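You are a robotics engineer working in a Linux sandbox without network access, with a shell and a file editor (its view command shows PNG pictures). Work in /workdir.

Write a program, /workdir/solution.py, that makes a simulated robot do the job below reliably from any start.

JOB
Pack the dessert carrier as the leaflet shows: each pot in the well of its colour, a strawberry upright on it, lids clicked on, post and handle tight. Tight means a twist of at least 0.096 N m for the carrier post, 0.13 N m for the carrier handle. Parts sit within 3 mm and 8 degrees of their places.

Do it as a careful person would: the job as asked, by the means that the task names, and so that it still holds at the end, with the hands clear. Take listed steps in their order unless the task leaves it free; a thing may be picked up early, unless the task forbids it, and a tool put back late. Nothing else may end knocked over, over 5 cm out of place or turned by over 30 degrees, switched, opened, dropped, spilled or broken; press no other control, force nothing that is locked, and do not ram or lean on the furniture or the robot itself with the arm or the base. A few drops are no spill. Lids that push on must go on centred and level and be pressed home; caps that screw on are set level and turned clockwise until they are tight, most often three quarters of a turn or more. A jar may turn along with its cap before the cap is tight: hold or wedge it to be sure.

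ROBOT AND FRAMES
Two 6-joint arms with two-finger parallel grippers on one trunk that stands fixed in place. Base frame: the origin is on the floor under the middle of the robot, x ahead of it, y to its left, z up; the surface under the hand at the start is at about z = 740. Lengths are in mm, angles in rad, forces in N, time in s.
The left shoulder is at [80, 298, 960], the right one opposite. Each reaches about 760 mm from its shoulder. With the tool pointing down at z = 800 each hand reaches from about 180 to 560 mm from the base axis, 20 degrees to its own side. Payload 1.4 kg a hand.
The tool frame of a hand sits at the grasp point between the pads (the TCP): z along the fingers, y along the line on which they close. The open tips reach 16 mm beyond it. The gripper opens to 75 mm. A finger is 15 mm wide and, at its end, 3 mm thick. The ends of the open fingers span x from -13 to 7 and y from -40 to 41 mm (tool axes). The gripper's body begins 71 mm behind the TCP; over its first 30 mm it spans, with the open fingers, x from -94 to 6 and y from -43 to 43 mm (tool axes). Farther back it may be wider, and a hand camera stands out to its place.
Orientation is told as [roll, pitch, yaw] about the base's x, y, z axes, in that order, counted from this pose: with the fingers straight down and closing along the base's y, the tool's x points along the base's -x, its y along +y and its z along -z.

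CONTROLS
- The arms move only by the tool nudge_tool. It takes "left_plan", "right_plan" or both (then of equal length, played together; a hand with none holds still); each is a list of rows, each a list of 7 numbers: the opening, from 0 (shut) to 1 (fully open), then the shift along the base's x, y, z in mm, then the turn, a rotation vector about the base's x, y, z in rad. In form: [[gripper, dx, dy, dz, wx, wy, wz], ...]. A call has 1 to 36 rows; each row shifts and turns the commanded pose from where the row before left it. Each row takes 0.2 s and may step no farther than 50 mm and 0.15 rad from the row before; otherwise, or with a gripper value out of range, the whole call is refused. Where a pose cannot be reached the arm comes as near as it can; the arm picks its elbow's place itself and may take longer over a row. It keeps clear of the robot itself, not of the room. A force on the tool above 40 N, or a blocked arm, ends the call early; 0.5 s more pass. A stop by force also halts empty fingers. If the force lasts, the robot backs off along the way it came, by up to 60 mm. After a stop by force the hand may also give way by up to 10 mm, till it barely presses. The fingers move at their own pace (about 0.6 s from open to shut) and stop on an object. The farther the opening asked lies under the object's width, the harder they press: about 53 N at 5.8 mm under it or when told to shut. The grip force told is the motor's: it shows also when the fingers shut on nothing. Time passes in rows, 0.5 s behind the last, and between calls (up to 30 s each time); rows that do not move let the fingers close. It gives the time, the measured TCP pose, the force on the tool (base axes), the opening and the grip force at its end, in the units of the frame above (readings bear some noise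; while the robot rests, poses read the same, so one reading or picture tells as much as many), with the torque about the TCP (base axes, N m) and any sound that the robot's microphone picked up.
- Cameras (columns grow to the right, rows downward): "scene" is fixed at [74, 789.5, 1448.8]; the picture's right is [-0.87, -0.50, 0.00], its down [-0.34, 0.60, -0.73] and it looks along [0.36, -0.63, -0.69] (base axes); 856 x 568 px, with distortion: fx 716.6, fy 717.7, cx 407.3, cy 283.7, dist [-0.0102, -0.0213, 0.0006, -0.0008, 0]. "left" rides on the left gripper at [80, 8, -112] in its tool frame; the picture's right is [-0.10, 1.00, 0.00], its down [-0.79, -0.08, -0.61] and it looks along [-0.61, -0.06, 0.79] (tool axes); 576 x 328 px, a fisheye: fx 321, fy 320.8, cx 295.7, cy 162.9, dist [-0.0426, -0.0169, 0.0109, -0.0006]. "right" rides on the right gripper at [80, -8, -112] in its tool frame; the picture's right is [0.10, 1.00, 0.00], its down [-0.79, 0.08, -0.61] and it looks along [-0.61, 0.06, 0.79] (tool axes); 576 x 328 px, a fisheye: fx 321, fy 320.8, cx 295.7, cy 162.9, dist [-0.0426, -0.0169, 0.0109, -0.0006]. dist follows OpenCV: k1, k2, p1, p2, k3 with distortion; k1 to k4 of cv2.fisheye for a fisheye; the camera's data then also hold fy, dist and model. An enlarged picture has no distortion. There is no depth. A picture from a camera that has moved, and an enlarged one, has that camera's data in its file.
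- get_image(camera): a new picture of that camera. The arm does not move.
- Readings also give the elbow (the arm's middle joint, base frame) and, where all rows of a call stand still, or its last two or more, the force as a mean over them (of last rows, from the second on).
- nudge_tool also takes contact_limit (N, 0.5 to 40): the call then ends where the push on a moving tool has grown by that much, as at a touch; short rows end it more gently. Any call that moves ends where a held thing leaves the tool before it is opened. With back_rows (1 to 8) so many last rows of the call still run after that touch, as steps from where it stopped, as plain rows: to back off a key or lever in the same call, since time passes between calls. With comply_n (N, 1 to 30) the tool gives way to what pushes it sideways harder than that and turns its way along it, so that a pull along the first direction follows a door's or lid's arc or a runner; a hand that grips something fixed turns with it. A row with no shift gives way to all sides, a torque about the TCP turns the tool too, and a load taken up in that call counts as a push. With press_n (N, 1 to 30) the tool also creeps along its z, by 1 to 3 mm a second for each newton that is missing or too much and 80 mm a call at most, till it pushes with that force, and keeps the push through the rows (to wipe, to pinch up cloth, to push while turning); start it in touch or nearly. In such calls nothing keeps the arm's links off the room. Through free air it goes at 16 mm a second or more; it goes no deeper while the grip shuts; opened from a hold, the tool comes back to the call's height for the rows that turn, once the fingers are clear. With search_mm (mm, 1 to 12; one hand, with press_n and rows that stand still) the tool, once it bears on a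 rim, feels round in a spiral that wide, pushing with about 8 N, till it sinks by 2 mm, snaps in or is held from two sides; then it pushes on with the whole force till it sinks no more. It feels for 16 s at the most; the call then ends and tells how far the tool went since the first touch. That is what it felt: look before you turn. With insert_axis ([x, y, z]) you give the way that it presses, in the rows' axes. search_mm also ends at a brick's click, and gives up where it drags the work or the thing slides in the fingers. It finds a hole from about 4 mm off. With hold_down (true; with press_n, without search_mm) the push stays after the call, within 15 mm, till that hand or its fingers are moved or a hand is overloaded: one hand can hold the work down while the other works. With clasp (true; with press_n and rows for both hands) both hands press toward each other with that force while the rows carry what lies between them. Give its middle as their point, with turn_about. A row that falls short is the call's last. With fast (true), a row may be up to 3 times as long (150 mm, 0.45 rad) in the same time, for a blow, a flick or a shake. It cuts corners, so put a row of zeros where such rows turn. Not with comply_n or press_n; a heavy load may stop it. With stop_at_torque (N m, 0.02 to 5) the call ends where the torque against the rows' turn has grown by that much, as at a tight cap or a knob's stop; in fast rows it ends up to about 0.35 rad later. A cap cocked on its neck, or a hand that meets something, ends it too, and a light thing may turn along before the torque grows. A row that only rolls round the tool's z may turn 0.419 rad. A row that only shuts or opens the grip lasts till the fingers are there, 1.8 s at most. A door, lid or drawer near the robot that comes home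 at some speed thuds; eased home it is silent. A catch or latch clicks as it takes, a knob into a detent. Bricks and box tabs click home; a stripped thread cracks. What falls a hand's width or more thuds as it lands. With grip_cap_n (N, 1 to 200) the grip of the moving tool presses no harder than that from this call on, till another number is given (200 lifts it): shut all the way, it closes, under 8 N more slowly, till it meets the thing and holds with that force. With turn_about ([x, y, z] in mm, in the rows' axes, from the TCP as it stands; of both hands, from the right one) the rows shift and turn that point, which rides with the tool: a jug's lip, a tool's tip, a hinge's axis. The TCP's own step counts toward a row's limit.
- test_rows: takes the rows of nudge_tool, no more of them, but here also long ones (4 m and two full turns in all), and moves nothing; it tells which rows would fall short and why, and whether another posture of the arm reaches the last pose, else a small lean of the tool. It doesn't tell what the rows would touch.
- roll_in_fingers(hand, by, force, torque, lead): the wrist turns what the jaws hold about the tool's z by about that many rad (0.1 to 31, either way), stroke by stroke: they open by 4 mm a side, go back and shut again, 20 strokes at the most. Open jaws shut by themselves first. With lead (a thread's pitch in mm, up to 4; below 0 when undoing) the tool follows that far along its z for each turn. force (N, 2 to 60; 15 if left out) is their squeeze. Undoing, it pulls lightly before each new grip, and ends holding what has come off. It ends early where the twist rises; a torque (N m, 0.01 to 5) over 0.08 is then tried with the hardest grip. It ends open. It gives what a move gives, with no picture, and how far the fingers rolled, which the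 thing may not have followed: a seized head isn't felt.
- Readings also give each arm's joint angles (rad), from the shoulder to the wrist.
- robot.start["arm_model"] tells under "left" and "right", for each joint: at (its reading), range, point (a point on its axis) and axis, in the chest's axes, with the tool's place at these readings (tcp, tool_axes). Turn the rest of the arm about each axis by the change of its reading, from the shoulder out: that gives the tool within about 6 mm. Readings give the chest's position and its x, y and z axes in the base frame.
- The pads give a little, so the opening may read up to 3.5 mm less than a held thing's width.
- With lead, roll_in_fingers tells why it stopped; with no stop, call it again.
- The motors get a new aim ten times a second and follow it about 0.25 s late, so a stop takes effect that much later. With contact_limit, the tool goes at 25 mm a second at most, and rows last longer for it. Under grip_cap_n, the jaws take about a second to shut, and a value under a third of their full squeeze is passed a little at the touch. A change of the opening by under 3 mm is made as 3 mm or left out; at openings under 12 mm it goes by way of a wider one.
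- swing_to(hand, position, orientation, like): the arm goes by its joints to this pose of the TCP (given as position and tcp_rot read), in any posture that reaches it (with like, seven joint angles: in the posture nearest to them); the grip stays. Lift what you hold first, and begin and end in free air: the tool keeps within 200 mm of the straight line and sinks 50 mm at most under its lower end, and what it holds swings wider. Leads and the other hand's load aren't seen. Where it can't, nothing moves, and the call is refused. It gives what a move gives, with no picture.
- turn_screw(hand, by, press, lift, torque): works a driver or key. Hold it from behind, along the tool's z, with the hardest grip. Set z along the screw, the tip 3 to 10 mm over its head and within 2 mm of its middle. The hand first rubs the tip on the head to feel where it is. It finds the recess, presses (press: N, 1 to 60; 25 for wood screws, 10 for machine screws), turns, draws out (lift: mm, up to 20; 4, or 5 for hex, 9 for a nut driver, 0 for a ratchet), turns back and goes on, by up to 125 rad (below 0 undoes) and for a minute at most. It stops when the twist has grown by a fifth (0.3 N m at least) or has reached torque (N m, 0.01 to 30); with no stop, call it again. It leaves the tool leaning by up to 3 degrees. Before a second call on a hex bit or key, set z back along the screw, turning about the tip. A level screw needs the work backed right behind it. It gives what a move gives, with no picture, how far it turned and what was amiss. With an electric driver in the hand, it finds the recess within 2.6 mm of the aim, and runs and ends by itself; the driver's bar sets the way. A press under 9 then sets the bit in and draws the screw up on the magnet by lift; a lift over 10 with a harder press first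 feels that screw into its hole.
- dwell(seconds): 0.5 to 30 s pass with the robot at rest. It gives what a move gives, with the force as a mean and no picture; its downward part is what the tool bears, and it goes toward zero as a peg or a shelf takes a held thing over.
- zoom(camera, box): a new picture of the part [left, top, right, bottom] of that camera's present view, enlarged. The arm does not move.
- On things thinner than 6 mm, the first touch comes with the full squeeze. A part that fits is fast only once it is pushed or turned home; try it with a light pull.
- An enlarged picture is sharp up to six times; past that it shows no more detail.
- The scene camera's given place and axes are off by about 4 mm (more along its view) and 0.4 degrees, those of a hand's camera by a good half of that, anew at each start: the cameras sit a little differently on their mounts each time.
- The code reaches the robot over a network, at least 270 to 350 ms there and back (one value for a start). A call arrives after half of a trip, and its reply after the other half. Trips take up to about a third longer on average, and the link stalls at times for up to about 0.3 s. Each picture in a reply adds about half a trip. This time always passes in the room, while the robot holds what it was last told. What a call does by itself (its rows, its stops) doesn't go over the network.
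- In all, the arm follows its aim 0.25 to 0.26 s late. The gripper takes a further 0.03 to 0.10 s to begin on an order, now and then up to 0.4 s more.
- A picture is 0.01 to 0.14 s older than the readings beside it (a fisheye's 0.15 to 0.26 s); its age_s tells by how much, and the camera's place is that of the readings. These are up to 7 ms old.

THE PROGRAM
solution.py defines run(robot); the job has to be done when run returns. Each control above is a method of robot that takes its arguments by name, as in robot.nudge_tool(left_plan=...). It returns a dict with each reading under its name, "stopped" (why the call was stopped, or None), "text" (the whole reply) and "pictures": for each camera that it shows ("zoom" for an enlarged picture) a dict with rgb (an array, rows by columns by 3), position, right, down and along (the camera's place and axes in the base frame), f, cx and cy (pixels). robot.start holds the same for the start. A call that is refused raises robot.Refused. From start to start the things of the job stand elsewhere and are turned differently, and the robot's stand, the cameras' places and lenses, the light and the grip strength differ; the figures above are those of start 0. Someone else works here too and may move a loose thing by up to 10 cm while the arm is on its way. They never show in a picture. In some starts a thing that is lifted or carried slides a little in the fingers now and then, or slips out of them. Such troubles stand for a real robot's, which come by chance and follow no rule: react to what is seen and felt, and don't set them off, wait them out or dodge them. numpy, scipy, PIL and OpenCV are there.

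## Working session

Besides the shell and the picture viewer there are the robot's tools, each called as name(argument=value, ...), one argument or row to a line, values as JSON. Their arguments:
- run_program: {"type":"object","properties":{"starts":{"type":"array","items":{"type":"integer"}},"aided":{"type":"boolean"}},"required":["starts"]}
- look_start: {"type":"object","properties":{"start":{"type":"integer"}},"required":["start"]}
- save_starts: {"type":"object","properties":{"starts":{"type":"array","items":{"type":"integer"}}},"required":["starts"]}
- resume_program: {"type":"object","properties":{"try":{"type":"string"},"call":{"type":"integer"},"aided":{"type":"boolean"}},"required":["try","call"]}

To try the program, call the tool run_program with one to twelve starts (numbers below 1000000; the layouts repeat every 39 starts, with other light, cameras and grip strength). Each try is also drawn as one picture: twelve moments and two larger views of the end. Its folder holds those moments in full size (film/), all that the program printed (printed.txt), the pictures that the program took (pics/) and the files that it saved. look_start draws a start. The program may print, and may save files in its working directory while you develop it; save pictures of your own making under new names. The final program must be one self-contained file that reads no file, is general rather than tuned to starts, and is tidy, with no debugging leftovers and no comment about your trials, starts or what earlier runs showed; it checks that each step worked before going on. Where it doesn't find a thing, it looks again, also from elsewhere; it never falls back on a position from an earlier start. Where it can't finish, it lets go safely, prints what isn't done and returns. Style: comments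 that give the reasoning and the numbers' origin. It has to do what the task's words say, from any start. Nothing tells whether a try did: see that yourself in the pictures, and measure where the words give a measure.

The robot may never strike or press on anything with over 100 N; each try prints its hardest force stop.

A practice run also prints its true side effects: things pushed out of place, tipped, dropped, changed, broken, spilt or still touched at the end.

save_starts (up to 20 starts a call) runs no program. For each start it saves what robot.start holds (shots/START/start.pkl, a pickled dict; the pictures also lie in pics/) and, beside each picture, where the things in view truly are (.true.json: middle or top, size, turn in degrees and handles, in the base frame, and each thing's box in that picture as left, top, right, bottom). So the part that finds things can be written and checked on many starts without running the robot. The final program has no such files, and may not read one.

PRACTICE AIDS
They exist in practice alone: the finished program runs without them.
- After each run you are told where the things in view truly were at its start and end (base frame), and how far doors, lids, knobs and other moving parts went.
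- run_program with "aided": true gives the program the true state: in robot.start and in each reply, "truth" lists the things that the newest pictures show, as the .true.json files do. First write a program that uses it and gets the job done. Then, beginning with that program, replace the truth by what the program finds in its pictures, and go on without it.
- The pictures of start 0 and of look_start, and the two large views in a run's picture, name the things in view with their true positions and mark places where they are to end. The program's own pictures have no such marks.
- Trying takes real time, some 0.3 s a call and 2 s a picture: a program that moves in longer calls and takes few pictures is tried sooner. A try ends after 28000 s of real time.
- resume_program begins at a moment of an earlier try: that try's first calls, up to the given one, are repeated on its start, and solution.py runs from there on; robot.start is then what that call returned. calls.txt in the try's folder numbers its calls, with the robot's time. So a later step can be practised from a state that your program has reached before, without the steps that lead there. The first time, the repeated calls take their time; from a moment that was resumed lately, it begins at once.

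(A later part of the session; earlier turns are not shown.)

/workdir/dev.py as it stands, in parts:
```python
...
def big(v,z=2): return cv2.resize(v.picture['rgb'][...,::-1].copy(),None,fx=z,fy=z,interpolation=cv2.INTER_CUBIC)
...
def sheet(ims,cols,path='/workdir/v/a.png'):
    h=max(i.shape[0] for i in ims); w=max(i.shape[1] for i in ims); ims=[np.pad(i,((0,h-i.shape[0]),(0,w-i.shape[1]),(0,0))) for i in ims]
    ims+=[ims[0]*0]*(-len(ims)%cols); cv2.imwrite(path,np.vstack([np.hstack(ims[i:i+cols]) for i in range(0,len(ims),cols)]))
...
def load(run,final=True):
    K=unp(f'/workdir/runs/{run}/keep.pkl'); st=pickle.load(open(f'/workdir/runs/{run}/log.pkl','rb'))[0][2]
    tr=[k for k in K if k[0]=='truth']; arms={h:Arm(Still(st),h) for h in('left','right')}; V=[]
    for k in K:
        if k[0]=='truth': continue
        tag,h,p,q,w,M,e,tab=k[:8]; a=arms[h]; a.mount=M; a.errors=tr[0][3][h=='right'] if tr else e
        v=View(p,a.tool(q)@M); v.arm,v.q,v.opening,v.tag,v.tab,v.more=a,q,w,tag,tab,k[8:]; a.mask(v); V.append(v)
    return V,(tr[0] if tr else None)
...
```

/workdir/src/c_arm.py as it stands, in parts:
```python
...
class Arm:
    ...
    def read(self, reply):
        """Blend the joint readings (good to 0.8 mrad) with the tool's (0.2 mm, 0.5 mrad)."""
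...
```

run_program(
  starts=[1,4,6,7,11,13,14,16,18,21],
)

```text
start 1: the program ran to its end; ended at 2100 s after 1020 calls; force stops 0; side effects: none; picture: runs/026_start1/film.png
truly, at the start (base frame, mm): carrier base middle [363.0, 88.0, 754.0], turned -88.0 degrees; strawberry fluff pot middle [248.0, 574.0, 770.0], turned -8.0 degrees; small strawberry middle [389.0, 510.0, 755.0], turned -51.0 degrees; lemon fluff pot middle [524.0, 298.0, 770.0], turned 71.0 degrees; small strawberry middle [347.0, 458.0, 755.0], turned 175.0 degrees; chocolate fluff pot middle [410.0, 253.0, 770.0], turned -18.0 degrees; small strawberry middle [350.0, 345.0, 755.0], turned 62.0 degrees; blueberry fluff pot middle [529.0, 105.0, 770.0], turned 41.0 degrees; small strawberry middle [210.0, 177.0, 755.0], turned 49.0 degrees; cool pack middle [462.0, 442.0, 774.0], turned 11.0 degrees; keeper disc middle [497.0, -133.0, 749.0], turned -91.0 degrees; dome lid middle [241.0, -150.0, 759.0], turned -69.0 degrees; dome lid middle [240.0, -378.0, 759.0], turned 10.0 degrees; dome lid middle [356.0, -84.0, 759.0], turned -95.0 degrees; dome lid middle [200.0, 89.0, 759.0], turned -36.0 degrees; carrier post middle [244.0, -271.0, 808.0], turned -89.0 degrees
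truly, at the end (base frame, mm): carrier base middle [362.0, 88.0, 754.0], turned -88.0 degrees; strawberry fluff pot middle [313.0, 134.0, 785.0], turned -115.0 degrees; small strawberry middle [409.0, 137.0, 822.0], turned -140.0 degrees; lemon fluff pot middle [317.0, 39.0, 785.0], turned 104.0 degrees; small strawberry middle [313.0, 132.0, 822.0], turned 177.0 degrees; chocolate fluff pot middle [410.0, 43.0, 785.0], turned -16.0 degrees; small strawberry middle [316.0, 39.0, 822.0], turned 54.0 degrees; blueberry fluff pot middle [409.0, 137.0, 785.0], turned -59.0 degrees; small strawberry middle [410.0, 41.0, 822.0], turned 61.0 degrees; cool pack middle [362.0, 88.0, 789.0], turned -55.0 degrees; keeper disc middle [497.0, -133.0, 749.0], turned -91.0 degrees; dome lid middle [313.0, 134.0, 826.0], turned -17.0 degrees; dome lid middle [409.0, 137.0, 826.0], turned 173.0 degrees; dome lid middle [317.0, 39.0, 826.0], turned -113.0 degrees; dome lid middle [200.0, 89.0, 759.0], turned -36.0 degrees; carrier post middle [362.0, 88.0, 816.0], turned -16.0 degrees
T 320 the strawberry is not well in its place
T 548 the lid does not go into its place
T 629 the lid does not go into its place
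T 820 the lid could not be picked up
T 920 the lid could not be picked up
T 1020 the lid could not be picked up
Stopped because the lid could not be picked up. Not done: click a lid onto the brown pot; put the keeper disc on; put the handle on; tighten the handle; draw the hands back.
real 2088 cpu 228 calls 1021 MB 284

start 4: the program ran to its end; ended at 1610 s after 717 calls; force stops 0; side effects: none; picture: runs/026_start4/film.png
truly, at the start (base frame, mm): carrier base middle [444.0, -79.0, 754.0], turned -90.0 degrees; strawberry fluff pot middle [515.0, 329.0, 770.0], turned 149.0 degrees; small strawberry middle [530.0, 203.0, 755.0], turned 131.0 degrees; lemon fluff pot middle [465.0, 111.0, 770.0], turned -95.0 degrees; small strawberry middle [390.0, 86.0, 755.0], turned -84.0 degrees; chocolate fluff pot middle [573.0, 77.0, 770.0], turned 134.0 degrees; small strawberry middle [437.0, 307.0, 755.0], turned 42.0 degrees; blueberry fluff pot middle [647.0, 340.0, 770.0], turned -160.0 degrees; small strawberry middle [447.0, 174.0, 755.0], turned -17.0 degrees; cool pack middle [735.0, 201.0, 774.0], turned -94.0 degrees; keeper disc middle [584.0, -275.0, 749.0], turned -90.0 degrees; dome lid middle [279.0, 22.0, 759.0], turned -42.0 degrees; dome lid middle [355.0, -522.0, 759.0], turned -14.0 degrees; dome lid middle [289.0, -151.0, 759.0], turned 142.0 degrees; dome lid middle [329.0, -249.0, 759.0], turned -77.0 degrees; carrier post middle [332.0, -409.0, 808.0], turned -94.0 degrees
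truly, at the end (base frame, mm): carrier base middle [444.0, -79.0, 754.0], turned -91.0 degrees; strawberry fluff pot middle [397.0, -30.0, 785.0], turned 99.0 degrees; small strawberry middle [397.0, -31.0, 822.0], turned 32.0 degrees; lemon fluff pot middle [396.0, -126.0, 785.0], turned -106.0 degrees; small strawberry middle [394.0, -125.0, 822.0], turned -95.0 degrees; chocolate fluff pot middle [489.0, -127.0, 785.0], turned 43.0 degrees; small strawberry middle [489.0, -130.0, 822.0], turned 2.0 degrees; cool pack middle [443.0, -79.0, 789.0], turned -165.0 degrees; keeper disc middle [443.0, -79.0, 855.0], turned -61.0 degrees; dome lid middle [397.0, -30.0, 826.0], turned -32.0 degrees; dome lid middle [489.0, -127.0, 826.0], turned 140.0 degrees; dome lid middle [396.0, -126.0, 826.0], turned -47.0 degrees; carrier post middle [444.0, -79.0, 816.0], turned 45.0 degrees; carrier handle middle [631.0, -135.0, 751.0], turned -71.0 degrees; drying board middle [402.0, -415.0, 750.0], turned -95.0 degrees; fruit slate middle [344.0, 225.0, 743.0], turned -90.0 degrees
T 381 the strawberry is not well in its place
T 629 the handle could not be picked up
T 673 the handle could not be picked up
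T 717 the handle could not be picked up
Stopped because the handle could not be picked up. Not done: put the handle on; tighten the handle; draw the hands back.
real 1608 cpu 160 calls 718 MB 297

start 6: the program ran to its end; ended at 2133 s after 922 calls; force stops 0; side effects: none; picture: runs/026_start6/film.png
truly, at the start (base frame, mm): carrier base middle [477.0, 65.0, 754.0], turned -123.0 degrees; strawberry fluff pot middle [377.0, 295.0, 770.0], turned 27.0 degrees; small strawberry middle [396.0, 419.0, 755.0], turned 132.0 degrees; lemon fluff pot middle [291.0, 491.0, 770.0], turned 99.0 degrees; small strawberry middle [291.0, 183.0, 755.0], turned 1.0 degrees; chocolate fluff pot middle [603.0, 390.0, 770.0], turned -80.0 degrees; small strawberry middle [277.0, 122.0, 755.0], turned -86.0 degrees; blueberry fluff pot middle [497.0, 513.0, 770.0], turned -109.0 degrees; small strawberry middle [259.0, 415.0, 761.0], turned -7.0 degrees; cool pack middle [546.0, 270.0, 774.0], turned -29.0 degrees; keeper disc middle [543.0, -188.0, 749.0], turned -89.0 degrees; dome lid middle [284.0, -124.0, 759.0], turned -122.0 degrees; dome lid middle [289.0, -226.0, 759.0], turned -160.0 degrees; dome lid middle [289.0, -18.0, 759.0], turned -104.0 degrees; dome lid middle [387.0, -132.0, 759.0], turned -32.0 degrees; carrier post middle [372.0, -330.0, 808.0], turned -91.0 degrees
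truly, at the end (base frame, mm): carrier base middle [412.0, 67.0, 754.0], turned -124.0 degrees; strawberry fluff pot middle [399.0, 133.0, 785.0], turned -38.0 degrees; lemon fluff pot middle [346.0, 54.0, 785.0], turned 45.0 degrees; chocolate fluff pot middle [425.0, 2.0, 785.0], turned -143.0 degrees; small strawberry middle [424.0, 2.0, 822.0], turned -119.0 degrees; blueberry fluff pot middle [477.0, 80.0, 785.0], turned -164.0 degrees; small strawberry middle [347.0, 57.0, 822.0], turned -110.0 degrees; cool pack middle [411.0, 67.0, 789.0], turned -64.0 degrees; keeper disc middle [411.0, 67.0, 855.0], turned -55.0 degrees; dome lid middle [399.0, 133.0, 826.0], turned -126.0 degrees; dome lid middle [425.0, 2.0, 826.0], turned -125.0 degrees; dome lid middle [346.0, 54.0, 826.0], turned -129.0 degrees; carrier handle middle [412.0, 67.0, 886.0], turned -154.0 degrees; fruit slate middle [271.0, 332.0, 743.0], turned -91.0 degrees; drying board middle [441.0, -331.0, 750.0], turned -91.0 degrees
T 57 the carrier base is not where it was
The carrier is packed.
real 2159 cpu 133 calls 923 MB 243

start 7: the program ran to its end; ended at 1949 s after 888 calls; force stops 0; side effects: none; picture: runs/026_start7/film.png
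truly, at the start (base frame, mm): carrier base middle [424.0, 50.0, 754.0], turned -90.0 degrees; strawberry fluff pot middle [381.0, 239.0, 770.0], turned -172.0 degrees; small strawberry middle [337.0, 533.0, 755.0], turned 42.0 degrees; lemon fluff pot middle [561.0, 241.0, 770.0], turned 179.0 degrees; small strawberry middle [227.0, 372.0, 755.0], turned -117.0 degrees; chocolate fluff pot middle [425.0, 464.0, 770.0], turned 52.0 degrees; small strawberry middle [581.0, 155.0, 755.0], turned 17.0 degrees; blueberry fluff pot middle [530.0, 373.0, 770.0], turned 58.0 degrees; small strawberry middle [290.0, 172.0, 755.0], turned 81.0 degrees; cool pack middle [397.0, 375.0, 774.0], turned 3.0 degrees; keeper disc middle [534.0, -175.0, 749.0], turned -90.0 degrees; dome lid middle [365.0, -109.0, 759.0], turned -88.0 degrees; dome lid middle [364.0, -189.0, 759.0], turned -3.0 degrees; dome lid middle [262.0, 66.0, 759.0], turned -27.0 degrees; dome lid middle [270.0, -70.0, 759.0], turned -167.0 degrees; carrier post middle [355.0, -320.0, 808.0], turned -97.0 degrees
truly, at the end (base frame, mm): carrier base middle [424.0, 50.0, 754.0], turned -90.0 degrees; strawberry fluff pot middle [377.0, 97.0, 785.0], turned 156.0 degrees; small strawberry middle [375.0, 3.0, 822.0], turned -27.0 degrees; lemon fluff pot middle [377.0, 3.0, 785.0], turned -161.0 degrees; chocolate fluff pot middle [471.0, 3.0, 785.0], turned 23.0 degrees; small strawberry middle [469.0, 0.0, 822.0], turned 76.0 degrees; cool pack middle [423.0, 50.0, 789.0], turned -47.0 degrees; keeper disc middle [424.0, 49.0, 855.0], turned -58.0 degrees; dome lid middle [471.0, 3.0, 826.0], turned 69.0 degrees; dome lid middle [377.0, 3.0, 826.0], turned -47.0 degrees; dome lid middle [377.0,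 97.0, 826.0], turned -146.0 degrees; carrier handle middle [424.0, 50.0, 886.0], turned -155.0 degrees; fruit slate middle [294.0, 325.0, 743.0], turned -90.0 degrees; drying board middle [425.0, -329.0, 750.0], turned -96.0 degrees
The carrier is packed.
real 2076 cpu 106 calls 889 MB 239

start 11: the program ran to its end; ended at 1902 s after 792 calls; force stops 0; side effects: none; picture: runs/026_start11/film.png
truly, at the start (base frame, mm): carrier base middle [432.0, 110.0, 754.0], turned 88.0 degrees; strawberry fluff pot middle [591.0, 214.0, 770.0], turned 2.0 degrees; small strawberry middle [626.0, 341.0, 755.0], turned -96.0 degrees; lemon fluff pot middle [375.0, 372.0, 770.0], turned -94.0 degrees; small strawberry middle [486.0, 271.0, 755.0], turned -83.0 degrees; chocolate fluff pot middle [404.0, 278.0, 770.0], turned 125.0 degrees; small strawberry middle [388.0, 564.0, 755.0], turned 83.0 degrees; blueberry fluff pot middle [513.0, 381.0, 770.0], turned 93.0 degrees; small strawberry middle [311.0, 245.0, 755.0], turned -122.0 degrees; cool pack middle [429.0, 496.0, 774.0], turned 98.0 degrees; keeper disc middle [529.0, -114.0, 749.0], turned -86.0 degrees; dome lid middle [270.0, 126.0, 759.0], turned -165.0 degrees; dome lid middle [300.0, -379.0, 759.0], turned 105.0 degrees; dome lid middle [267.0, 1.0, 759.0], turned 122.0 degrees; dome lid middle [320.0, -116.0, 759.0], turned -80.0 degrees; carrier post middle [277.0, -265.0, 808.0], turned -91.0 degrees
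truly, at the end (base frame, mm): carrier base middle [406.0, 75.0, 754.0], turned 88.0 degrees; strawberry fluff pot middle [450.0, 26.0, 785.0], turned -24.0 degrees; small strawberry middle [626.0, 341.0, 755.0], turned -96.0 degrees; lemon fluff pot middle [455.0, 120.0, 785.0], turned 138.0 degrees; small strawberry middle [486.0, 271.0, 755.0], turned -83.0 degrees; chocolate fluff pot middle [441.0, 348.0, 767.0], turned 158.0 degrees; small strawberry middle [388.0, 564.0, 755.0], turned 83.0 degrees; blueberry fluff pot middle [357.0, 29.0, 785.0], turned 121.0 degrees; small strawberry middle [311.0, 245.0, 755.0], turned -122.0 degrees; cool pack middle [405.0, 75.0, 789.0], turned 36.0 degrees; keeper disc middle [529.0, -114.0, 749.0], turned -86.0 degrees; dome lid middle [270.0, 126.0, 759.0], turned -165.0 degrees; dome lid middle [300.0, -379.0, 759.0], turned 105.0 degrees; dome lid middle [267.0, 1.0, 759.0], turned 122.0 degrees; dome lid middle [320.0, -116.0, 759.0], turned -80.0 degrees; carrier post middle [406.0, 75.0, 816.0], turned -25.0 degrees
T 241 the left arm did not get to its goal
T 302 the left arm did not get to its goal
T 385 the left arm did not get to its goal
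T 600 no brown pot is to be seen
T 792 no brown pot is to be seen
Stopped because no brown pot is to be seen. Not done: put the brown pot in its well; put a strawberry on the yellow pot; put a strawberry on the pink pot; put a strawberry on the purple pot; put a strawberry on the brown pot; click a lid onto the yellow pot; click a lid onto the pink pot; click a lid onto the purple pot; click a lid onto the brown pot; put the keeper disc on; put the handle on; tighten the handle; draw the hands back.
real 1779 cpu 231 calls 793 MB 272

start 13: the program ran to its end; ended at 525 s after 215 calls; force stops 0; side effects: none; picture: runs/026_start13/film.png
truly, at the start (base frame, mm): carrier base middle [493.0, 71.0, 754.0], turned -86.0 degrees; strawberry fluff pot middle [394.0, 274.0, 770.0], turned -129.0 degrees; small strawberry middle [339.0, 132.0, 755.0], turned -58.0 degrees; lemon fluff pot middle [407.0, 396.0, 770.0], turned -103.0 degrees; small strawberry middle [274.0, 118.0, 755.0], turned -78.0 degrees; chocolate fluff pot middle [635.0, 265.0, 770.0], turned 24.0 degrees; small strawberry middle [329.0, 539.0, 755.0], turned 136.0 degrees; blueberry fluff pot middle [534.0, 384.0, 770.0], turned 10.0 degrees; small strawberry middle [360.0, -1.0, 755.0], turned -167.0 degrees; cool pack middle [487.0, 253.0, 774.0], turned 144.0 degrees; keeper disc middle [550.0, -178.0, 749.0], turned -98.0 degrees; dome lid middle [347.0, -93.0, 759.0], turned -78.0 degrees; dome lid middle [281.0, -189.0, 759.0], turned -37.0 degrees; dome lid middle [272.0, 40.0, 759.0], turned 38.0 degrees; dome lid middle [403.0, -200.0, 759.0], turned 101.0 degrees; carrier post middle [365.0, -373.0, 808.0], turned -79.0 degrees
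truly, at the end (base frame, mm): carrier base middle [468.0, 97.0, 754.0], turned -86.0 degrees; strawberry fluff pot middle [394.0, 274.0, 770.0], turned -129.0 degrees; small strawberry middle [339.0, 132.0, 755.0], turned -58.0 degrees; lemon fluff pot middle [407.0, 396.0, 770.0], turned -103.0 degrees; small strawberry middle [274.0, 118.0, 755.0], turned -78.0 degrees; chocolate fluff pot middle [635.0, 265.0, 770.0], turned 24.0 degrees; small strawberry middle [329.0, 539.0, 755.0], turned 136.0 degrees; blueberry fluff pot middle [534.0, 384.0, 770.0], turned 10.0 degrees; small strawberry middle [360.0, -1.0, 755.0], turned -167.0 degrees; cool pack middle [487.0, 253.0, 774.0], turned 144.0 degrees; keeper disc middle [550.0, -178.0, 749.0], turned -98.0 degrees; dome lid middle [347.0, -93.0, 759.0], turned -78.0 degrees; dome lid middle [281.0, -189.0, 759.0], turned -37.0 degrees; dome lid middle [272.0, 40.0, 759.0], turned 38.0 degrees; dome lid middle [403.0, -200.0, 759.0], turned 101.0 degrees; carrier post middle [333.0, -29.0, 800.0], turned -18.0 degrees
T 81 the strawberry could not be picked up
T 138 the carrier base is not where it was
T 141 the carrier base is not where it was
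T 215 the left arm can't go that way
Stopped because the left arm can't go that way. Not done: put the post on; tighten the post; put the cool pack over the post; put the yellow pot in its well; put the pink pot in its well; put the purple pot in its well; put the brown pot in its well; put a strawberry on the yellow pot; put a strawberry on the pink pot; put a strawberry on the purple pot; put a strawberry on the brown pot; click a lid onto the yellow pot; click a lid onto the pink pot; click a lid onto the purple pot; click a lid onto the brown pot; put the keeper disc on; put the handle on; tighten the handle; draw the hands back.
real 570 cpu 83 calls 216 MB 251

start 14: the program ran to its end; ended at 2334 s after 1050 calls; force stops 0; side effects: fc berry0 broken; picture: runs/026_start14/film.png
truly, at the start (base frame, mm): carrier base middle [445.0, 58.0, 754.0], turned -92.0 degrees; strawberry fluff pot middle [263.0, 131.0, 770.0], turned -97.0 degrees; small strawberry middle [452.0, 486.0, 755.0], turned 110.0 degrees; lemon fluff pot middle [287.0, 525.0, 770.0], turned 33.0 degrees; small strawberry middle [418.0, 366.0, 755.0], turned -80.0 degrees; chocolate fluff pot middle [609.0, 248.0, 770.0], turned 44.0 degrees; small strawberry middle [594.0, 380.0, 755.0], turned 118.0 degrees; blueberry fluff pot middle [520.0, 416.0, 770.0], turned -26.0 degrees; small strawberry middle [247.0, 34.0, 755.0], turned 40.0 degrees; cool pack middle [443.0, 287.0, 774.0], turned -146.0 degrees; keeper disc middle [504.0, -178.0, 749.0], turned -90.0 degrees; dome lid middle [295.0, -450.0, 759.0], turned -118.0 degrees; dome lid middle [608.0, -362.0, 759.0], turned -152.0 degrees; dome lid middle [253.0, -118.0, 759.0], turned -93.0 degrees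; dome lid middle [389.0, -460.0, 759.0], turned 3.0 degrees; carrier post middle [294.0, -320.0, 808.0], turned -90.0 degrees
truly, at the end (base frame, mm): carrier base middle [445.0, 58.0, 754.0], turned -92.0 degrees; strawberry fluff pot middle [399.0, 106.0, 785.0], turned -68.0 degrees; small strawberry middle [398.0, 105.0, 822.0], turned 109.0 degrees; lemon fluff pot middle [396.0, 11.0, 785.0], turned 22.0 degrees; small strawberry middle [397.0, 12.0, 822.0], turned -119.0 degrees; chocolate fluff pot middle [491.0, 10.0, 785.0], turned 37.0 degrees; small strawberry middle [488.0, 10.0, 822.0], turned 137.0 degrees; blueberry fluff pot middle [493.0, 104.0, 785.0], turned -168.0 degrees; small strawberry middle [491.0, 106.0, 822.0], turned 37.0 degrees; cool pack middle [444.0, 58.0, 789.0], turned -178.0 degrees; keeper disc middle [445.0, 57.0, 855.0], turned -62.0 degrees; dome lid middle [491.0, 10.0, 826.0], turned 20.0 degrees; dome lid middle [493.0, 104.0, 826.0], turned -101.0 degrees; dome lid middle [399.0, 106.0, 826.0], turned -84.0 degrees; dome lid middle [396.0, 11.0, 826.0], turned 72.0 degrees; carrier handle middle [445.0, 58.0, 886.0], turned 25.0 degrees
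T 403 the strawberry is not well in its place
T 498 the left arm did not get to its goal
T 585 the carrier base is not where it was
T 586 the place of the lid is out of reach
The carrier is packed.
real 2378 cpu 170 calls 1051 MB 288

start 16: the program ran to its end; ended at 2261 s after 984 calls; force stops 0; side effects: fc berry0 broken; picture: runs/026_start16/film.png
truly, at the start (base frame, mm): carrier base middle [483.0, 80.0, 754.0], turned -87.0 degrees; strawberry fluff pot middle [583.0, 428.0, 770.0], turned 60.0 degrees; small strawberry middle [330.0, 80.0, 755.0], turned 142.0 degrees; lemon fluff pot middle [470.0, 479.0, 770.0], turned -85.0 degrees; small strawberry middle [466.0, 244.0, 755.0], turned -129.0 degrees; chocolate fluff pot middle [535.0, 243.0, 770.0], turned -80.0 degrees; small strawberry middle [547.0, 357.0, 755.0], turned 64.0 degrees; blueberry fluff pot middle [340.0, 543.0, 770.0], turned -97.0 degrees; small strawberry middle [343.0, 188.0, 755.0], turned 60.0 degrees; cool pack middle [663.0, 424.0, 774.0], turned -178.0 degrees; keeper disc middle [578.0, -122.0, 749.0], turned -87.0 degrees; dome lid middle [311.0, -9.0, 759.0], turned -57.0 degrees; dome lid middle [589.0, -264.0, 759.0], turned 177.0 degrees; dome lid middle [409.0, -398.0, 759.0], turned -105.0 degrees; dome lid middle [430.0, -158.0, 759.0], turned -63.0 degrees; carrier post middle [344.0, -270.0, 808.0], turned -90.0 degrees
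truly, at the end (base frame, mm): carrier base middle [450.0, 61.0, 754.0], turned -87.0 degrees; strawberry fluff pot middle [401.0, 106.0, 785.0], turned 12.0 degrees; small strawberry middle [500.0, 20.0, 822.0], turned 145.0 degrees; lemon fluff pot middle [406.0, 11.0, 785.0], turned -61.0 degrees; small strawberry middle [406.0, 13.0, 822.0], turned -143.0 degrees; chocolate fluff pot middle [499.0, 17.0, 785.0], turned -76.0 degrees; small strawberry middle [401.0, 106.0, 822.0], turned 17.0 degrees; cool pack middle [450.0, 61.0, 789.0], turned 109.0 degrees; keeper disc middle [451.0, 61.0, 855.0], turned -65.0 degrees; dome lid middle [401.0, 106.0, 826.0], turned 26.0 degrees; dome lid middle [499.0, 17.0, 826.0], turned 178.0 degrees; dome lid middle [406.0, 11.0, 826.0], turned -29.0 degrees; carrier handle middle [450.0, 61.0, 886.0], turned -149.0 degrees; fruit slate middle [344.0, 375.0, 743.0], turned -90.0 degrees; drying board middle [414.0, -270.0, 750.0], turned -90.0 degrees
T 64 the carrier base is not where it was
T 526 the lid does not click on
The carrier is packed.
real 2404 cpu 133 calls 985 MB 247

start 18: the program ran to its end; ended at 2170 s after 1057 calls; force stops 0; side effects: none; picture: runs/026_start18/film.png
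truly, at the start (base frame, mm): carrier base middle [453.0, 93.0, 754.0], turned -91.0 degrees; strawberry fluff pot middle [441.0, 274.0, 770.0], turned 2.0 degrees; small strawberry middle [603.0, 431.0, 755.0], turned 147.0 degrees; lemon fluff pot middle [634.0, 275.0, 770.0], turned 166.0 degrees; small strawberry middle [357.0, 231.0, 755.0], turned -65.0 degrees; chocolate fluff pot middle [516.0, 460.0, 770.0], turned 113.0 degrees; small strawberry middle [471.0, 583.0, 755.0], turned -1.0 degrees; blueberry fluff pot middle [654.0, 150.0, 770.0], turned -154.0 degrees; small strawberry middle [463.0, 380.0, 755.0], turned 152.0 degrees; cool pack middle [533.0, 330.0, 774.0], turned 173.0 degrees; keeper disc middle [602.0, -120.0, 749.0], turned 1.0 degrees; dome lid middle [447.0, -107.0, 759.0], turned -118.0 degrees; dome lid middle [614.0, -341.0, 759.0], turned 87.0 degrees; dome lid middle [299.0, 110.0, 759.0], turned 61.0 degrees; dome lid middle [333.0, -127.0, 759.0], turned -122.0 degrees; carrier post middle [344.0, -270.0, 808.0], turned -90.0 degrees
truly, at the end (base frame, mm): carrier base middle [439.0, 36.0, 754.0], turned -91.0 degrees; strawberry fluff pot middle [393.0, 84.0, 785.0], turned -29.0 degrees; small strawberry middle [483.0, -13.0, 822.0], turned 156.0 degrees; lemon fluff pot middle [391.0, -11.0, 785.0], turned -173.0 degrees; small strawberry middle [392.0, -10.0, 822.0], turned -86.0 degrees; chocolate fluff pot middle [485.0, -12.0, 785.0], turned 72.0 degrees; small strawberry middle [485.0, 83.0, 822.0], turned -121.0 degrees; blueberry fluff pot middle [486.0, 82.0, 785.0], turned 123.0 degrees; small strawberry middle [394.0, 85.0, 822.0], turned 171.0 degrees; cool pack middle [438.0, 36.0, 789.0], turned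 142.0 degrees; keeper disc middle [439.0, 35.0, 855.0], turned 21.0 degrees; dome lid middle [486.0, 82.0, 826.0], turned -149.0 degrees; dome lid middle [393.0, 84.0, 826.0], turned 76.0 degrees; dome lid middle [485.0, -12.0, 826.0], turned 81.0 degrees; dome lid middle [391.0, -11.0, 826.0], turned -115.0 degrees; carrier handle middle [439.0, 36.0, 891.0], turned -80.0 degrees
T 757 the handle does not come tight
T 907 the handle does not come tight
T 1057 the handle does not come tight
Stopped because the handle does not come tight. Not done: tighten the handle; draw the hands back.
real 2119 cpu 179 calls 1058 MB 298

start 21: the program ran to its end; ended at 4494 s after 1934 calls; force stops 0; side effects: none; picture: runs/026_start21/film.png
truly, at the start (base frame, mm): carrier base middle [466.0, 91.0, 754.0], turned 3.0 degrees; strawberry fluff pot middle [503.0, 384.0, 770.0], turned -93.0 degrees; small strawberry middle [245.0, 557.0, 755.0], turned 123.0 degrees; lemon fluff pot middle [403.0, 302.0, 770.0], turned 154.0 degrees; small strawberry middle [372.0, 227.0, 755.0], turned -91.0 degrees; chocolate fluff pot middle [222.0, 165.0, 770.0], turned -170.0 degrees; small strawberry middle [599.0, 405.0, 755.0], turned -177.0 degrees; blueberry fluff pot middle [523.0, 518.0, 770.0], turned 74.0 degrees; small strawberry middle [402.0, 441.0, 755.0], turned 62.0 degrees; cool pack middle [367.0, 584.0, 774.0], turned 141.0 degrees; keeper disc middle [505.0, -154.0, 749.0], turned -92.0 degrees; dome lid middle [285.0, -70.0, 759.0], turned -95.0 degrees; dome lid middle [321.0, -191.0, 759.0], turned -87.0 degrees; dome lid middle [544.0, -325.0, 759.0], turned 162.0 degrees; dome lid middle [282.0, 40.0, 759.0], turned -133.0 degrees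; carrier post middle [246.0, -297.0, 808.0], turned -88.0 degrees
truly, at the end (base frame, mm): carrier base middle [427.0, 22.0, 754.0], turned 3.0 degrees; strawberry fluff pot middle [382.0, -26.0, 785.0], turned -61.0 degrees; small strawberry middle [476.0, -22.0, 822.0], turned 35.0 degrees; lemon fluff pot middle [476.0, -22.0, 785.0], turned 137.0 degrees; small strawberry middle [376.0, 66.0, 822.0], turned -47.0 degrees; chocolate fluff pot middle [471.0, 72.0, 785.0], turned -77.0 degrees; small strawberry middle [472.0, 74.0, 822.0], turned 77.0 degrees; blueberry fluff pot middle [377.0, 67.0, 785.0], turned 8.0 degrees; small strawberry middle [382.0, -27.0, 822.0], turned 113.0 degrees; cool pack middle [426.0, 22.0, 789.0], turned 64.0 degrees; keeper disc middle [426.0, 22.0, 855.0], turned -68.0 degrees; dome lid middle [377.0, 67.0, 826.0], turned -83.0 degrees; dome lid middle [476.0, -22.0, 826.0], turned -4.0 degrees; dome lid middle [382.0, -26.0, 826.0], turned -155.0 degrees; dome lid middle [471.0, 72.0, 826.0], turned -110.0 degrees; carrier post middle [427.0, 22.0, 816.0], turned -5.0 degrees
T 57 the carrier base is not where it was
T 393 the strawberry is not well in its place
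T 1042 the handle could not be picked up
T 1488 the handle could not be picked up
T 1934 the handle could not be picked up
Stopped because the handle could not be picked up. Not done: put the handle on; tighten the handle; draw the hands back.
real 3680 cpu 360 calls 1935 MB 302
```

```bash
cd /workdir && cat lg.sh && for s in 6 16 21; do echo == $s; awk '$1>=44 && $1<=66' runs/026_start$s/dev.txt | grep -v "^[0-9]* travel" | cut -c1-200 | head -14; done
```

```text
#!/bin/sh
# lg.sh run pattern [width]
grep -E "$2" runs/$1/dev.txt | sed 's/  */ /g; s/\[ /[/g; s/ \]/]/g' | cut -c1-${3:-150}
== 6
44 cal right 0.87 303 [-1.8   0.57 -1.26 -0.2  -0.04 -0.09]
46 cal right 0.74 286 [ 2.85  0.99 -0.86  0.03 -0.51 -0.09]
48 cal right 0.91 330 [-0.38 -0.58 -0.11 -0.2   0.08 -0.09]
48 slab 0.83 111 [11.29  1.14  2.12  0.04  0.17 -0.88]
48 slab 0.66 80 [-9.45 -5.57  1.49 -0.05 -0.17 -1.28]
48 world [('cool', 543, 272, 740, 2.5), ('yell', 288, 493, 739, 2.5), ('pink', 374, 298, 739, 2.5), ('brow', 602, 392, 739, 2.5), ('stra', 393, 422, 740, 2.5), ('stra', 254, 415, 746, 2.5), ('purp', 4
48 CKPT find the parts None
48 site 2.8 [474.56  65.74] [-60.   0.] []
48 plan base [474.56  65.74 740.  ] 0.0 0 0.26 27
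51 base 0.96 249 [-0.13  0.56  1.31 -0.02  0.17  0.05] [0.24 0.21 0.31 0.2  0.21 0.14]
51 hover base [-0.13  0.56  0.    0.    0.    0.05]
53 near 0.03 6 [-0.16 -0.7  -0.   -0.    0.   -0.03]
54 site 2.7 [474.43  66.29] [-84.  12.] []
54 plan base [474.43  66.29 740.  ] 0.0 0 0.26 27
== 16
44 cal right 0.92 329 [-0.89  1.    0.51  0.2   0.    0.05]
46 cal right 0.78 306 [ 1.08  1.9   1.18  0.25 -0.31  0.14]
48 cal right 0.89 349 [ 1.97  1.89  1.38  0.08 -0.28 -0.11]
48 slab 0.72 110 [-12.72   1.28   4.9    0.06   0.36   0.51]
48 slab 0.72 108 [-7.78 -3.69  5.37 -0.05  0.4   0.15]
48 world [('cool', 662, 424, 739, 2.5), ('pink', 579, 426, 739, 2.5), ('purp', 336, 544, 739, 2.5), ('brow', 535, 243, 739, 2.5), ('stra', 547, 358, 740, 2.5), ('stra', 463, 243, 740, 2.5), ('yell', 4
48 CKPT find the parts None
48 site 3.7 [482.05  78.08] [-24. -24.] []
48 plan base [482.05  78.08 740.  ] 0.0 0 0.26 32
51 base 0.94 263 [-1.8   0.6  -0.01  0.01 -0.02  0.14] [0.23 0.22 0.35 0.23 0.22 0.17]
51 hover base [-1.8   0.6   0.    0.    0.    0.14]
53 near 0.88 246 [-1.29  0.68 -0.04  0.07  0.05 -0.01]
57 grip base 6.7 57.7 -0.7 [-0.12 -0.77 -0.18 -0.02 -0.08 -0.06]
58 STOPPED nudge_tool stopped in row 9 (left hand): the held thing left the tool; the commanded pose is now the measured one
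== 21
44 cal right 0.92 324 [-1.57  0.62  0.09  0.02 -0.01 -0.12]
46 cal right 0.77 302 [ 0.44  0.42  0.04 -0.08 -0.21 -0.  ]
48 cal right 0.92 327 [ 0.15  0.37 -0.16  0.02  0.11  0.  ]
48 slab 0.77 109 [ 5.89  1.97  1.21  0.04  0.01 -0.77]
48 slab 0.66 95 [-10.13  -5.43   4.96   0.     0.05  -1.02]
48 world [('cool', 362, 585, 739, 2.5), ('yell', 400, 304, 739, 2.5), ('pink', 500, 386, 739, 2.5), ('stra', 399, 444, 740, 2.5), ('stra', 239, 559, 740, 2.5), ('stra', 594, 408, 740, 2.5), ('stra', 3
48 CKPT find the parts None
48 site 2.4 [463.35  91.96] [-36. -60.] []
48 plan base [463.35  91.96 740.  ] 0.0 0 0.26 33
51 base 0.91 266 [-0.79  0.77  0.83 -0.07 -0.03  0.04] [0.23 0.18 0.31 0.22 0.21 0.15]
51 hover base [-0.79  0.77  0.    0.    0.    0.04]
53 near 0.04 10 [ 1.57 -2.89  1.19  0.01  0.01  0.11]
54 site 2.4 [462.56  92.73] [-36. -60.] []
54 plan base [462.56  92.73 740.  ] 0.0 0 0.26 33
```

```bash
cd /workdir && awk '$1>=40' runs/026_start13/dev.txt | grep -v "^[0-9]* travel" | cut -c1-260 | head -70
```

```text
42 cal right 0.12 46 [ 2.62  5.02 -0.28  6.88  1.17  0.09]
44 cal right 0.16 58 [  1.56   8.51  -0.87 -16.29  -9.01  -4.51]
46 cal right 0.38 140 [ 10.77   4.91  -0.67 -12.65  -4.79   2.  ]
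48 cal right 0.08 32 [ 7.12  3.23 -0.82 -8.18 -6.07 -2.61]
48 slab 0.81 109 [20.48  6.69  2.69 -0.02  0.1  -0.4 ]
48 slab 0.55 84 [21.21  0.87 -1.12 -0.01 -1.12 -3.05]
48 world [('cool', 486, 251, 739, 2.5), ('yell', 405, 394, 740, 2.5), ('purp', 534, 383, 739, 2.5), ('brow', 635, 263, 739, 2.5), ('stra', 327, 539, 740, 2.5), ('stra', 334, 131, 740, 0.5), ('stra', 353, 2, 740, 2.5), ('lid', 340, -88, 740, 2.5), ('lid', 270, 
48 CKPT find the parts None
48 site 4.4 [490.63  67.88] [-60. -12.] ['strawberry']
48 plan strawberry [353.92   2.31 740.13] 0.3 1 0.26 5
50 hover strawberry [-5.82 22.78  0.03 -0.    0.   -0.  ]
50 plan strawberry [348.1   25.09 740.16] 0.3 1 0.26 5
52 hover strawberry [-1.24 -3.11  0.26 -0.    0.    0.  ]
54 near 0.62 25 [ 0.89  0.79  0.61 -0.    0.    0.  ]
62 miss [  2.64   2.46 -11.34   0.96  -0.87  -0.3 ]
63 plan strawberry [347.74  22.77 741.02] 0.0 1 0.26 5
65 hover strawberry [-1.1   0.61 -0.78  0.   -0.   -0.  ]
67 near 0.57 23 [ 1.29 -1.2   0.01  0.    0.   -0.  ]
73 miss [  2.87   2.59 -11.81   1.17  -1.12  -0.27]
74 plan strawberry [347.93  22.17 740.26] 0.2 0 0.26 32
77 hover strawberry [ 12.12 -30.09  -0.02  -0.    -0.     0.  ]
77 plan strawberry [360.05  -7.92 740.24] 0.2 1 0.26 5
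80 unspotted 0.0 0
80 TROUBLE the strawberry could not be picked up
111 base 0.83 57 [ 1.38 -3.14  0.98  0.   -0.04 -0.4 ] [2.33 1.18 2.42 0.45 0.44 1.22]
111 base 0.73 208 [ 0.27 -3.04  1.16 -0.03 -0.09 -0.25] [1.67 1.42 1.72 0.38 0.34 0.47]
111 base 0.77 216 [-0.99 -2.   -0.35 -0.07 -0.04 -0.29] [1.34 1.63 1.76 0.35 0.35 0.42]
111 base 0.81 319 [-0.97 -0.72 -0.82 -0.03 -0.05  0.03] [0.7  0.69 1.12 0.31 0.31 0.26]
111 base 0.63 135 [-1.15 -1.9   0.36 -0.02 -0.04  0.09] [1.46 1.43 1.94 0.37 0.4  0.45]
111 base 0.74 176 [-0.36  0.26 -0.42 -0.03  0.01  0.14] [1.08 0.43 1.3  0.38 0.35 0.34]
111 base 0.75 259 [ 0.56  0.42 -0.04  0.01 -0.06 -0.11] [1.08 1.01 1.53 0.33 0.34 0.31]
111 base 0.0 0 [0. 0. 0. 0. 0. 0.] [4.   4.   3.   0.46 0.46 1.72]
111 base 0.0 0 [0. 0. 0. 0. 0. 0.] [4.   4.   3.   0.46 0.46 1.72]
111 base 0.0 0 [-0.03  0.02 -0.   -0.    0.   -0.01] [3.98 3.99 2.99 0.46 0.46 1.72]
111 base 0.09 34 [-2.35 -1.09 -1.13 -0.05 -0.01  1.32] [1.06 2.52 2.36 0.45 0.45 0.91]
111 base 0.11 38 [ 2.25 -2.15 -0.59 -0.03  0.02  0.9 ] [1.69 2.54 2.34 0.45 0.45 0.99]
111 base 0.13 31 [-0.49  2.8   0.93 -0.01  0.   -0.06] [1.61 2.26 2.48 0.45 0.45 1.07]
111 base 0.02 2 [-0.08  0.01 -0.04  0.    0.   -0.01] [3.82 3.98 2.92 0.46 0.46 1.71]
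111 base 0.73 209 [-0.   -0.1  -0.1  -0.13 -0.05  2.55] [1.69 1.42 1.74 0.39 0.36 0.48]
111 base 0.78 222 [-1.52  0.89 -1.45 -0.19  0.    2.72] [1.34 1.61 1.75 0.35 0.35 0.41]
111 base 0.81 321 [-2.23 -0.93 -0.96 -0.1  -0.    3.2 ] [0.71 0.7  1.12 0.3  0.32 0.26]
111 base 0.63 135 [ 1.02 -1.6   0.52  0.11  0.01 -3.55] [1.48 1.44 1.96 0.38 0.41 0.48]
111 base 0.75 177 [ 1.87  0.21 -0.07 -0.08  0.08  3.21] [1.1  0.44 1.32 0.39 0.35 0.35]
111 base 0.76 265 [-0.5   0.09 -0.43 -0.05  0.01  2.98] [1.1  1.02 1.54 0.33 0.35 0.31]
111 base 0.1 30 [ 7.87  1.03  6.85 -0.11  0.12  0.92] [3.11 2.27 2.1  0.45 0.43 1.35]
111 base 0.01 3 [ 0.09  0.06  0.11 -0.   -0.    0.04] [3.96 3.92 2.88 0.46 0.46 1.71]
111 base 0.41 162 [-1.04 -1.02  1.44  0.17 -0.01 -0.27] [1.11 1.99 2.   0.41 0.43 0.45]
111 base 0.5 188 [-1.23 -1.14  0.12  0.21 -0.02 -1.09] [1.57 2.03 1.92 0.4  0.43 0.56]
111 base 0.41 96 [-3.4  -1.66 -1.88  0.07 -0.06 -1.28] [1.72 1.79 2.2  0.44 0.44 0.62]
111 base 0.04 13 [ 0.04  0.56  0.43  0.01 -0.    0.04] [3.4  3.38 2.54 0.46 0.46 1.62]
111 site 5.3 [489.77  67.07] [-24.  24.] []
111 plan base [489.77  67.07 740.  ] 0.0 0 0.26 33
114 base 0.92 263 [2.15 2.15 0.84 0.03 0.12 0.21] [0.24 0.2  0.33 0.21 0.2  0.15]
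114 hover base [2.15 2.15 0.   0.   0.   0.21]
116 near 0.81 229 [-0.59 -1.35  0.86  0.07  0.14 -0.15]
120 grip base 7.0 55.5 -0.8 [-0.65 -0.86 -1.48  0.21 -0.03 -0.33]
121 carried True [-1.5   0.78 -0.08  0.06  0.49  0.02] [ 1.05 -0.86  6.35] 7.0
125 base 0.91 259 [ 0.06  0.07 -0.51  0.01  0.18  0.16] [0.25 0.21 0.35 0.22 0.24 0.17]
125 CKPT bring the base within reach None
125 plan post [ 359.94 -372.21  748.07] 4.3 1 0.55 35
128 hover post [-1.39 -4.    0.19 -0.03  0.    0.  ]
130 near 0.78 70 [-0.72 -0.91  0.23 -0.08  0.01 -0.  ]
134 grip post 15.8 35.8 -1.0 [-0.58 -0.99  0.69 -0.22 -0.16  0.15]
135 put 3.7 8
137 held post 0.61 46 [ 0.43 -0.6  -0.54  0.49  0.14 -0.29] 0
137 base 0.06 18 [-0.46 -0.18 -0.37 -0.01  0.01 -0.04] [1.43 2.68 1.67 0.44 0.43 1.27]
137 TROUBLE the carrier base is not where it was
138 put 3.6 8
140 held post 0.67 49 [ 0.68 -0.18 -0.58  0.12  0.35 -0.07] 0
140 base 0.06 16 [ 0.46 -0.63 -0.5  -0.02 -0.03  0.11] [1.9  2.69 1.75 0.44 0.43 1.35]
```

```bash
cd /workdir && ./lg.sh 026_start13 'cal|slab' 110; for s in 6 16 21; do echo == $s; awk '$1>=54 && $1<=70' runs/026_start$s/dev.txt | grep -v "^[0-9]* travel" | sed 's/  */ /g' | cut -c1-140 | head -9; done
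```

```text
30 cal left 0.67 142 [48.04 -38.88 -1.63 -4.55 -1.98 -1.95]
30 cal left 0.8 196 [18.18 -26.08 2.75 -3.98 1.35 -4.15]
30 cal left 0.84 329 [3.21 -6.94 -9.85 -2.55 3.5 -4.02]
30 cal left 0.7 210 [-1.2 17.55 -23.3 0.15 4.46 -3.39]
33 cal left 0.8 309 [-0.74 0.15 2.44 0.15 0.03 -0.22]
35 cal left 0.91 327 [1.39 0.33 1.37 0.07 0.37 0.12]
37 cal left 0.77 299 [0.32 0.37 -1.4 -0.18 0.21 0.07]
39 cal left 0.95 351 [-0.96 -0.56 0.99 0.06 0.28 -0.08]
42 cal right 0.12 46 [2.62 5.02 -0.28 6.88 1.17 0.09]
44 cal right 0.16 58 [1.56 8.51 -0.87 -16.29 -9.01 -4.51]
46 cal right 0.38 140 [10.77 4.91 -0.67 -12.65 -4.79 2.]
48 cal right 0.08 32 [7.12 3.23 -0.82 -8.18 -6.07 -2.61]
48 slab 0.81 109 [20.48 6.69 2.69 -0.02 0.1 -0.4]
48 slab 0.55 84 [21.21 0.87 -1.12 -0.01 -1.12 -3.05]
== 6
54 site 2.7 [474.43 66.29] [-84. 12.] []
54 plan base [474.43 66.29 740. ] 0.0 0 0.26 27
56 base 0.02 5 [ 0.22 0.38 0.35 -0.02 -0.02 0.12] [2.36 1.51 2.27 0.44 0.45 1.46]
56 TROUBLE the carrier base is not where it was
== 16
57 grip base 6.7 57.7 -0.7 [-0.12 -0.77 -0.18 -0.02 -0.08 -0.06]
58 STOPPED nudge_tool stopped in row 9 (left hand): the held thing left the tool; the commanded pose is now the measured one
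59 carried False [15.93 -9.41 34.86 -2.45 -4.14 0.04] [ 0.1 0.3 -1.2] 0.0
63 base 0.08 19 [-0.29 1.59 0.65 -0.01 -0.02 -0.43] [1.09 2.27 1.44 0.44 0.43 0.77]
63 TROUBLE the carrier base is not where it was
== 21
54 site 2.4 [462.56 92.73] [-36. -60.] []
54 plan base [462.56 92.73 740. ] 0.0 0 0.26 33
56 base 0.07 20 [ 2.45 -3.36 1.94 0. -0.02 -0.29] [1.59 1.1 1.71 0.43 0.44 0.69]
56 TROUBLE the carrier base is not where it was
```

```bash
cd /workdir && cat > t_a.py <<'E'
exec(open('dev.py').read())
V,_=load('026_start13')
ims=[]
for v in V[:22]:
    if v.arm.name=='right' and 'survey' in v.tag:
        im=big(v,1); ims.append(im)
print([ (v.tag,v.arm.name) for v in V[:24]]); print(V[10].arm.errors,V[0].arm.errors)
sheet(ims,3)
E
python3 t_a.py
```

```text
[('48 survey', 'left'), ('48 survey', 'left'), ('48 survey', 'left'), ('48 survey', 'left'), ('48 survey', 'left'), ('48 survey', 'left'), ('48 survey', 'left'), ('48 survey', 'right'), ('48 survey', 'right'), ('48 survey', 'right'), ('48 survey', 'right'), ('48 survey', 'right'), ('48 survey', 'right'), ('48 survey', 'right'), ('48 survey', 'left'), ('48 survey', 'left'), ('48 survey', 'left'), ('48 survey', 'left'), ('48 survey', 'right'), ('48 survey', 'right'), ('48 survey', 'right'), ('48 survey', 'right'), ('50 hover strawberry', 'right'), ('52 hover strawberry', 'right')]
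[ 0.01 -0.03  0.02  0.04  0.01 -0.03 -0.    0.   -0.   -0.   -1.19 -0.21  0.12  0.   -0.    0.  ] [  0.01   0.01  -0.02  -0.04   0.04  -0.01   0.    -0.     0.    -0.   -17.61  -7.36   0.88   0.    -0.01  -0.  ]
```

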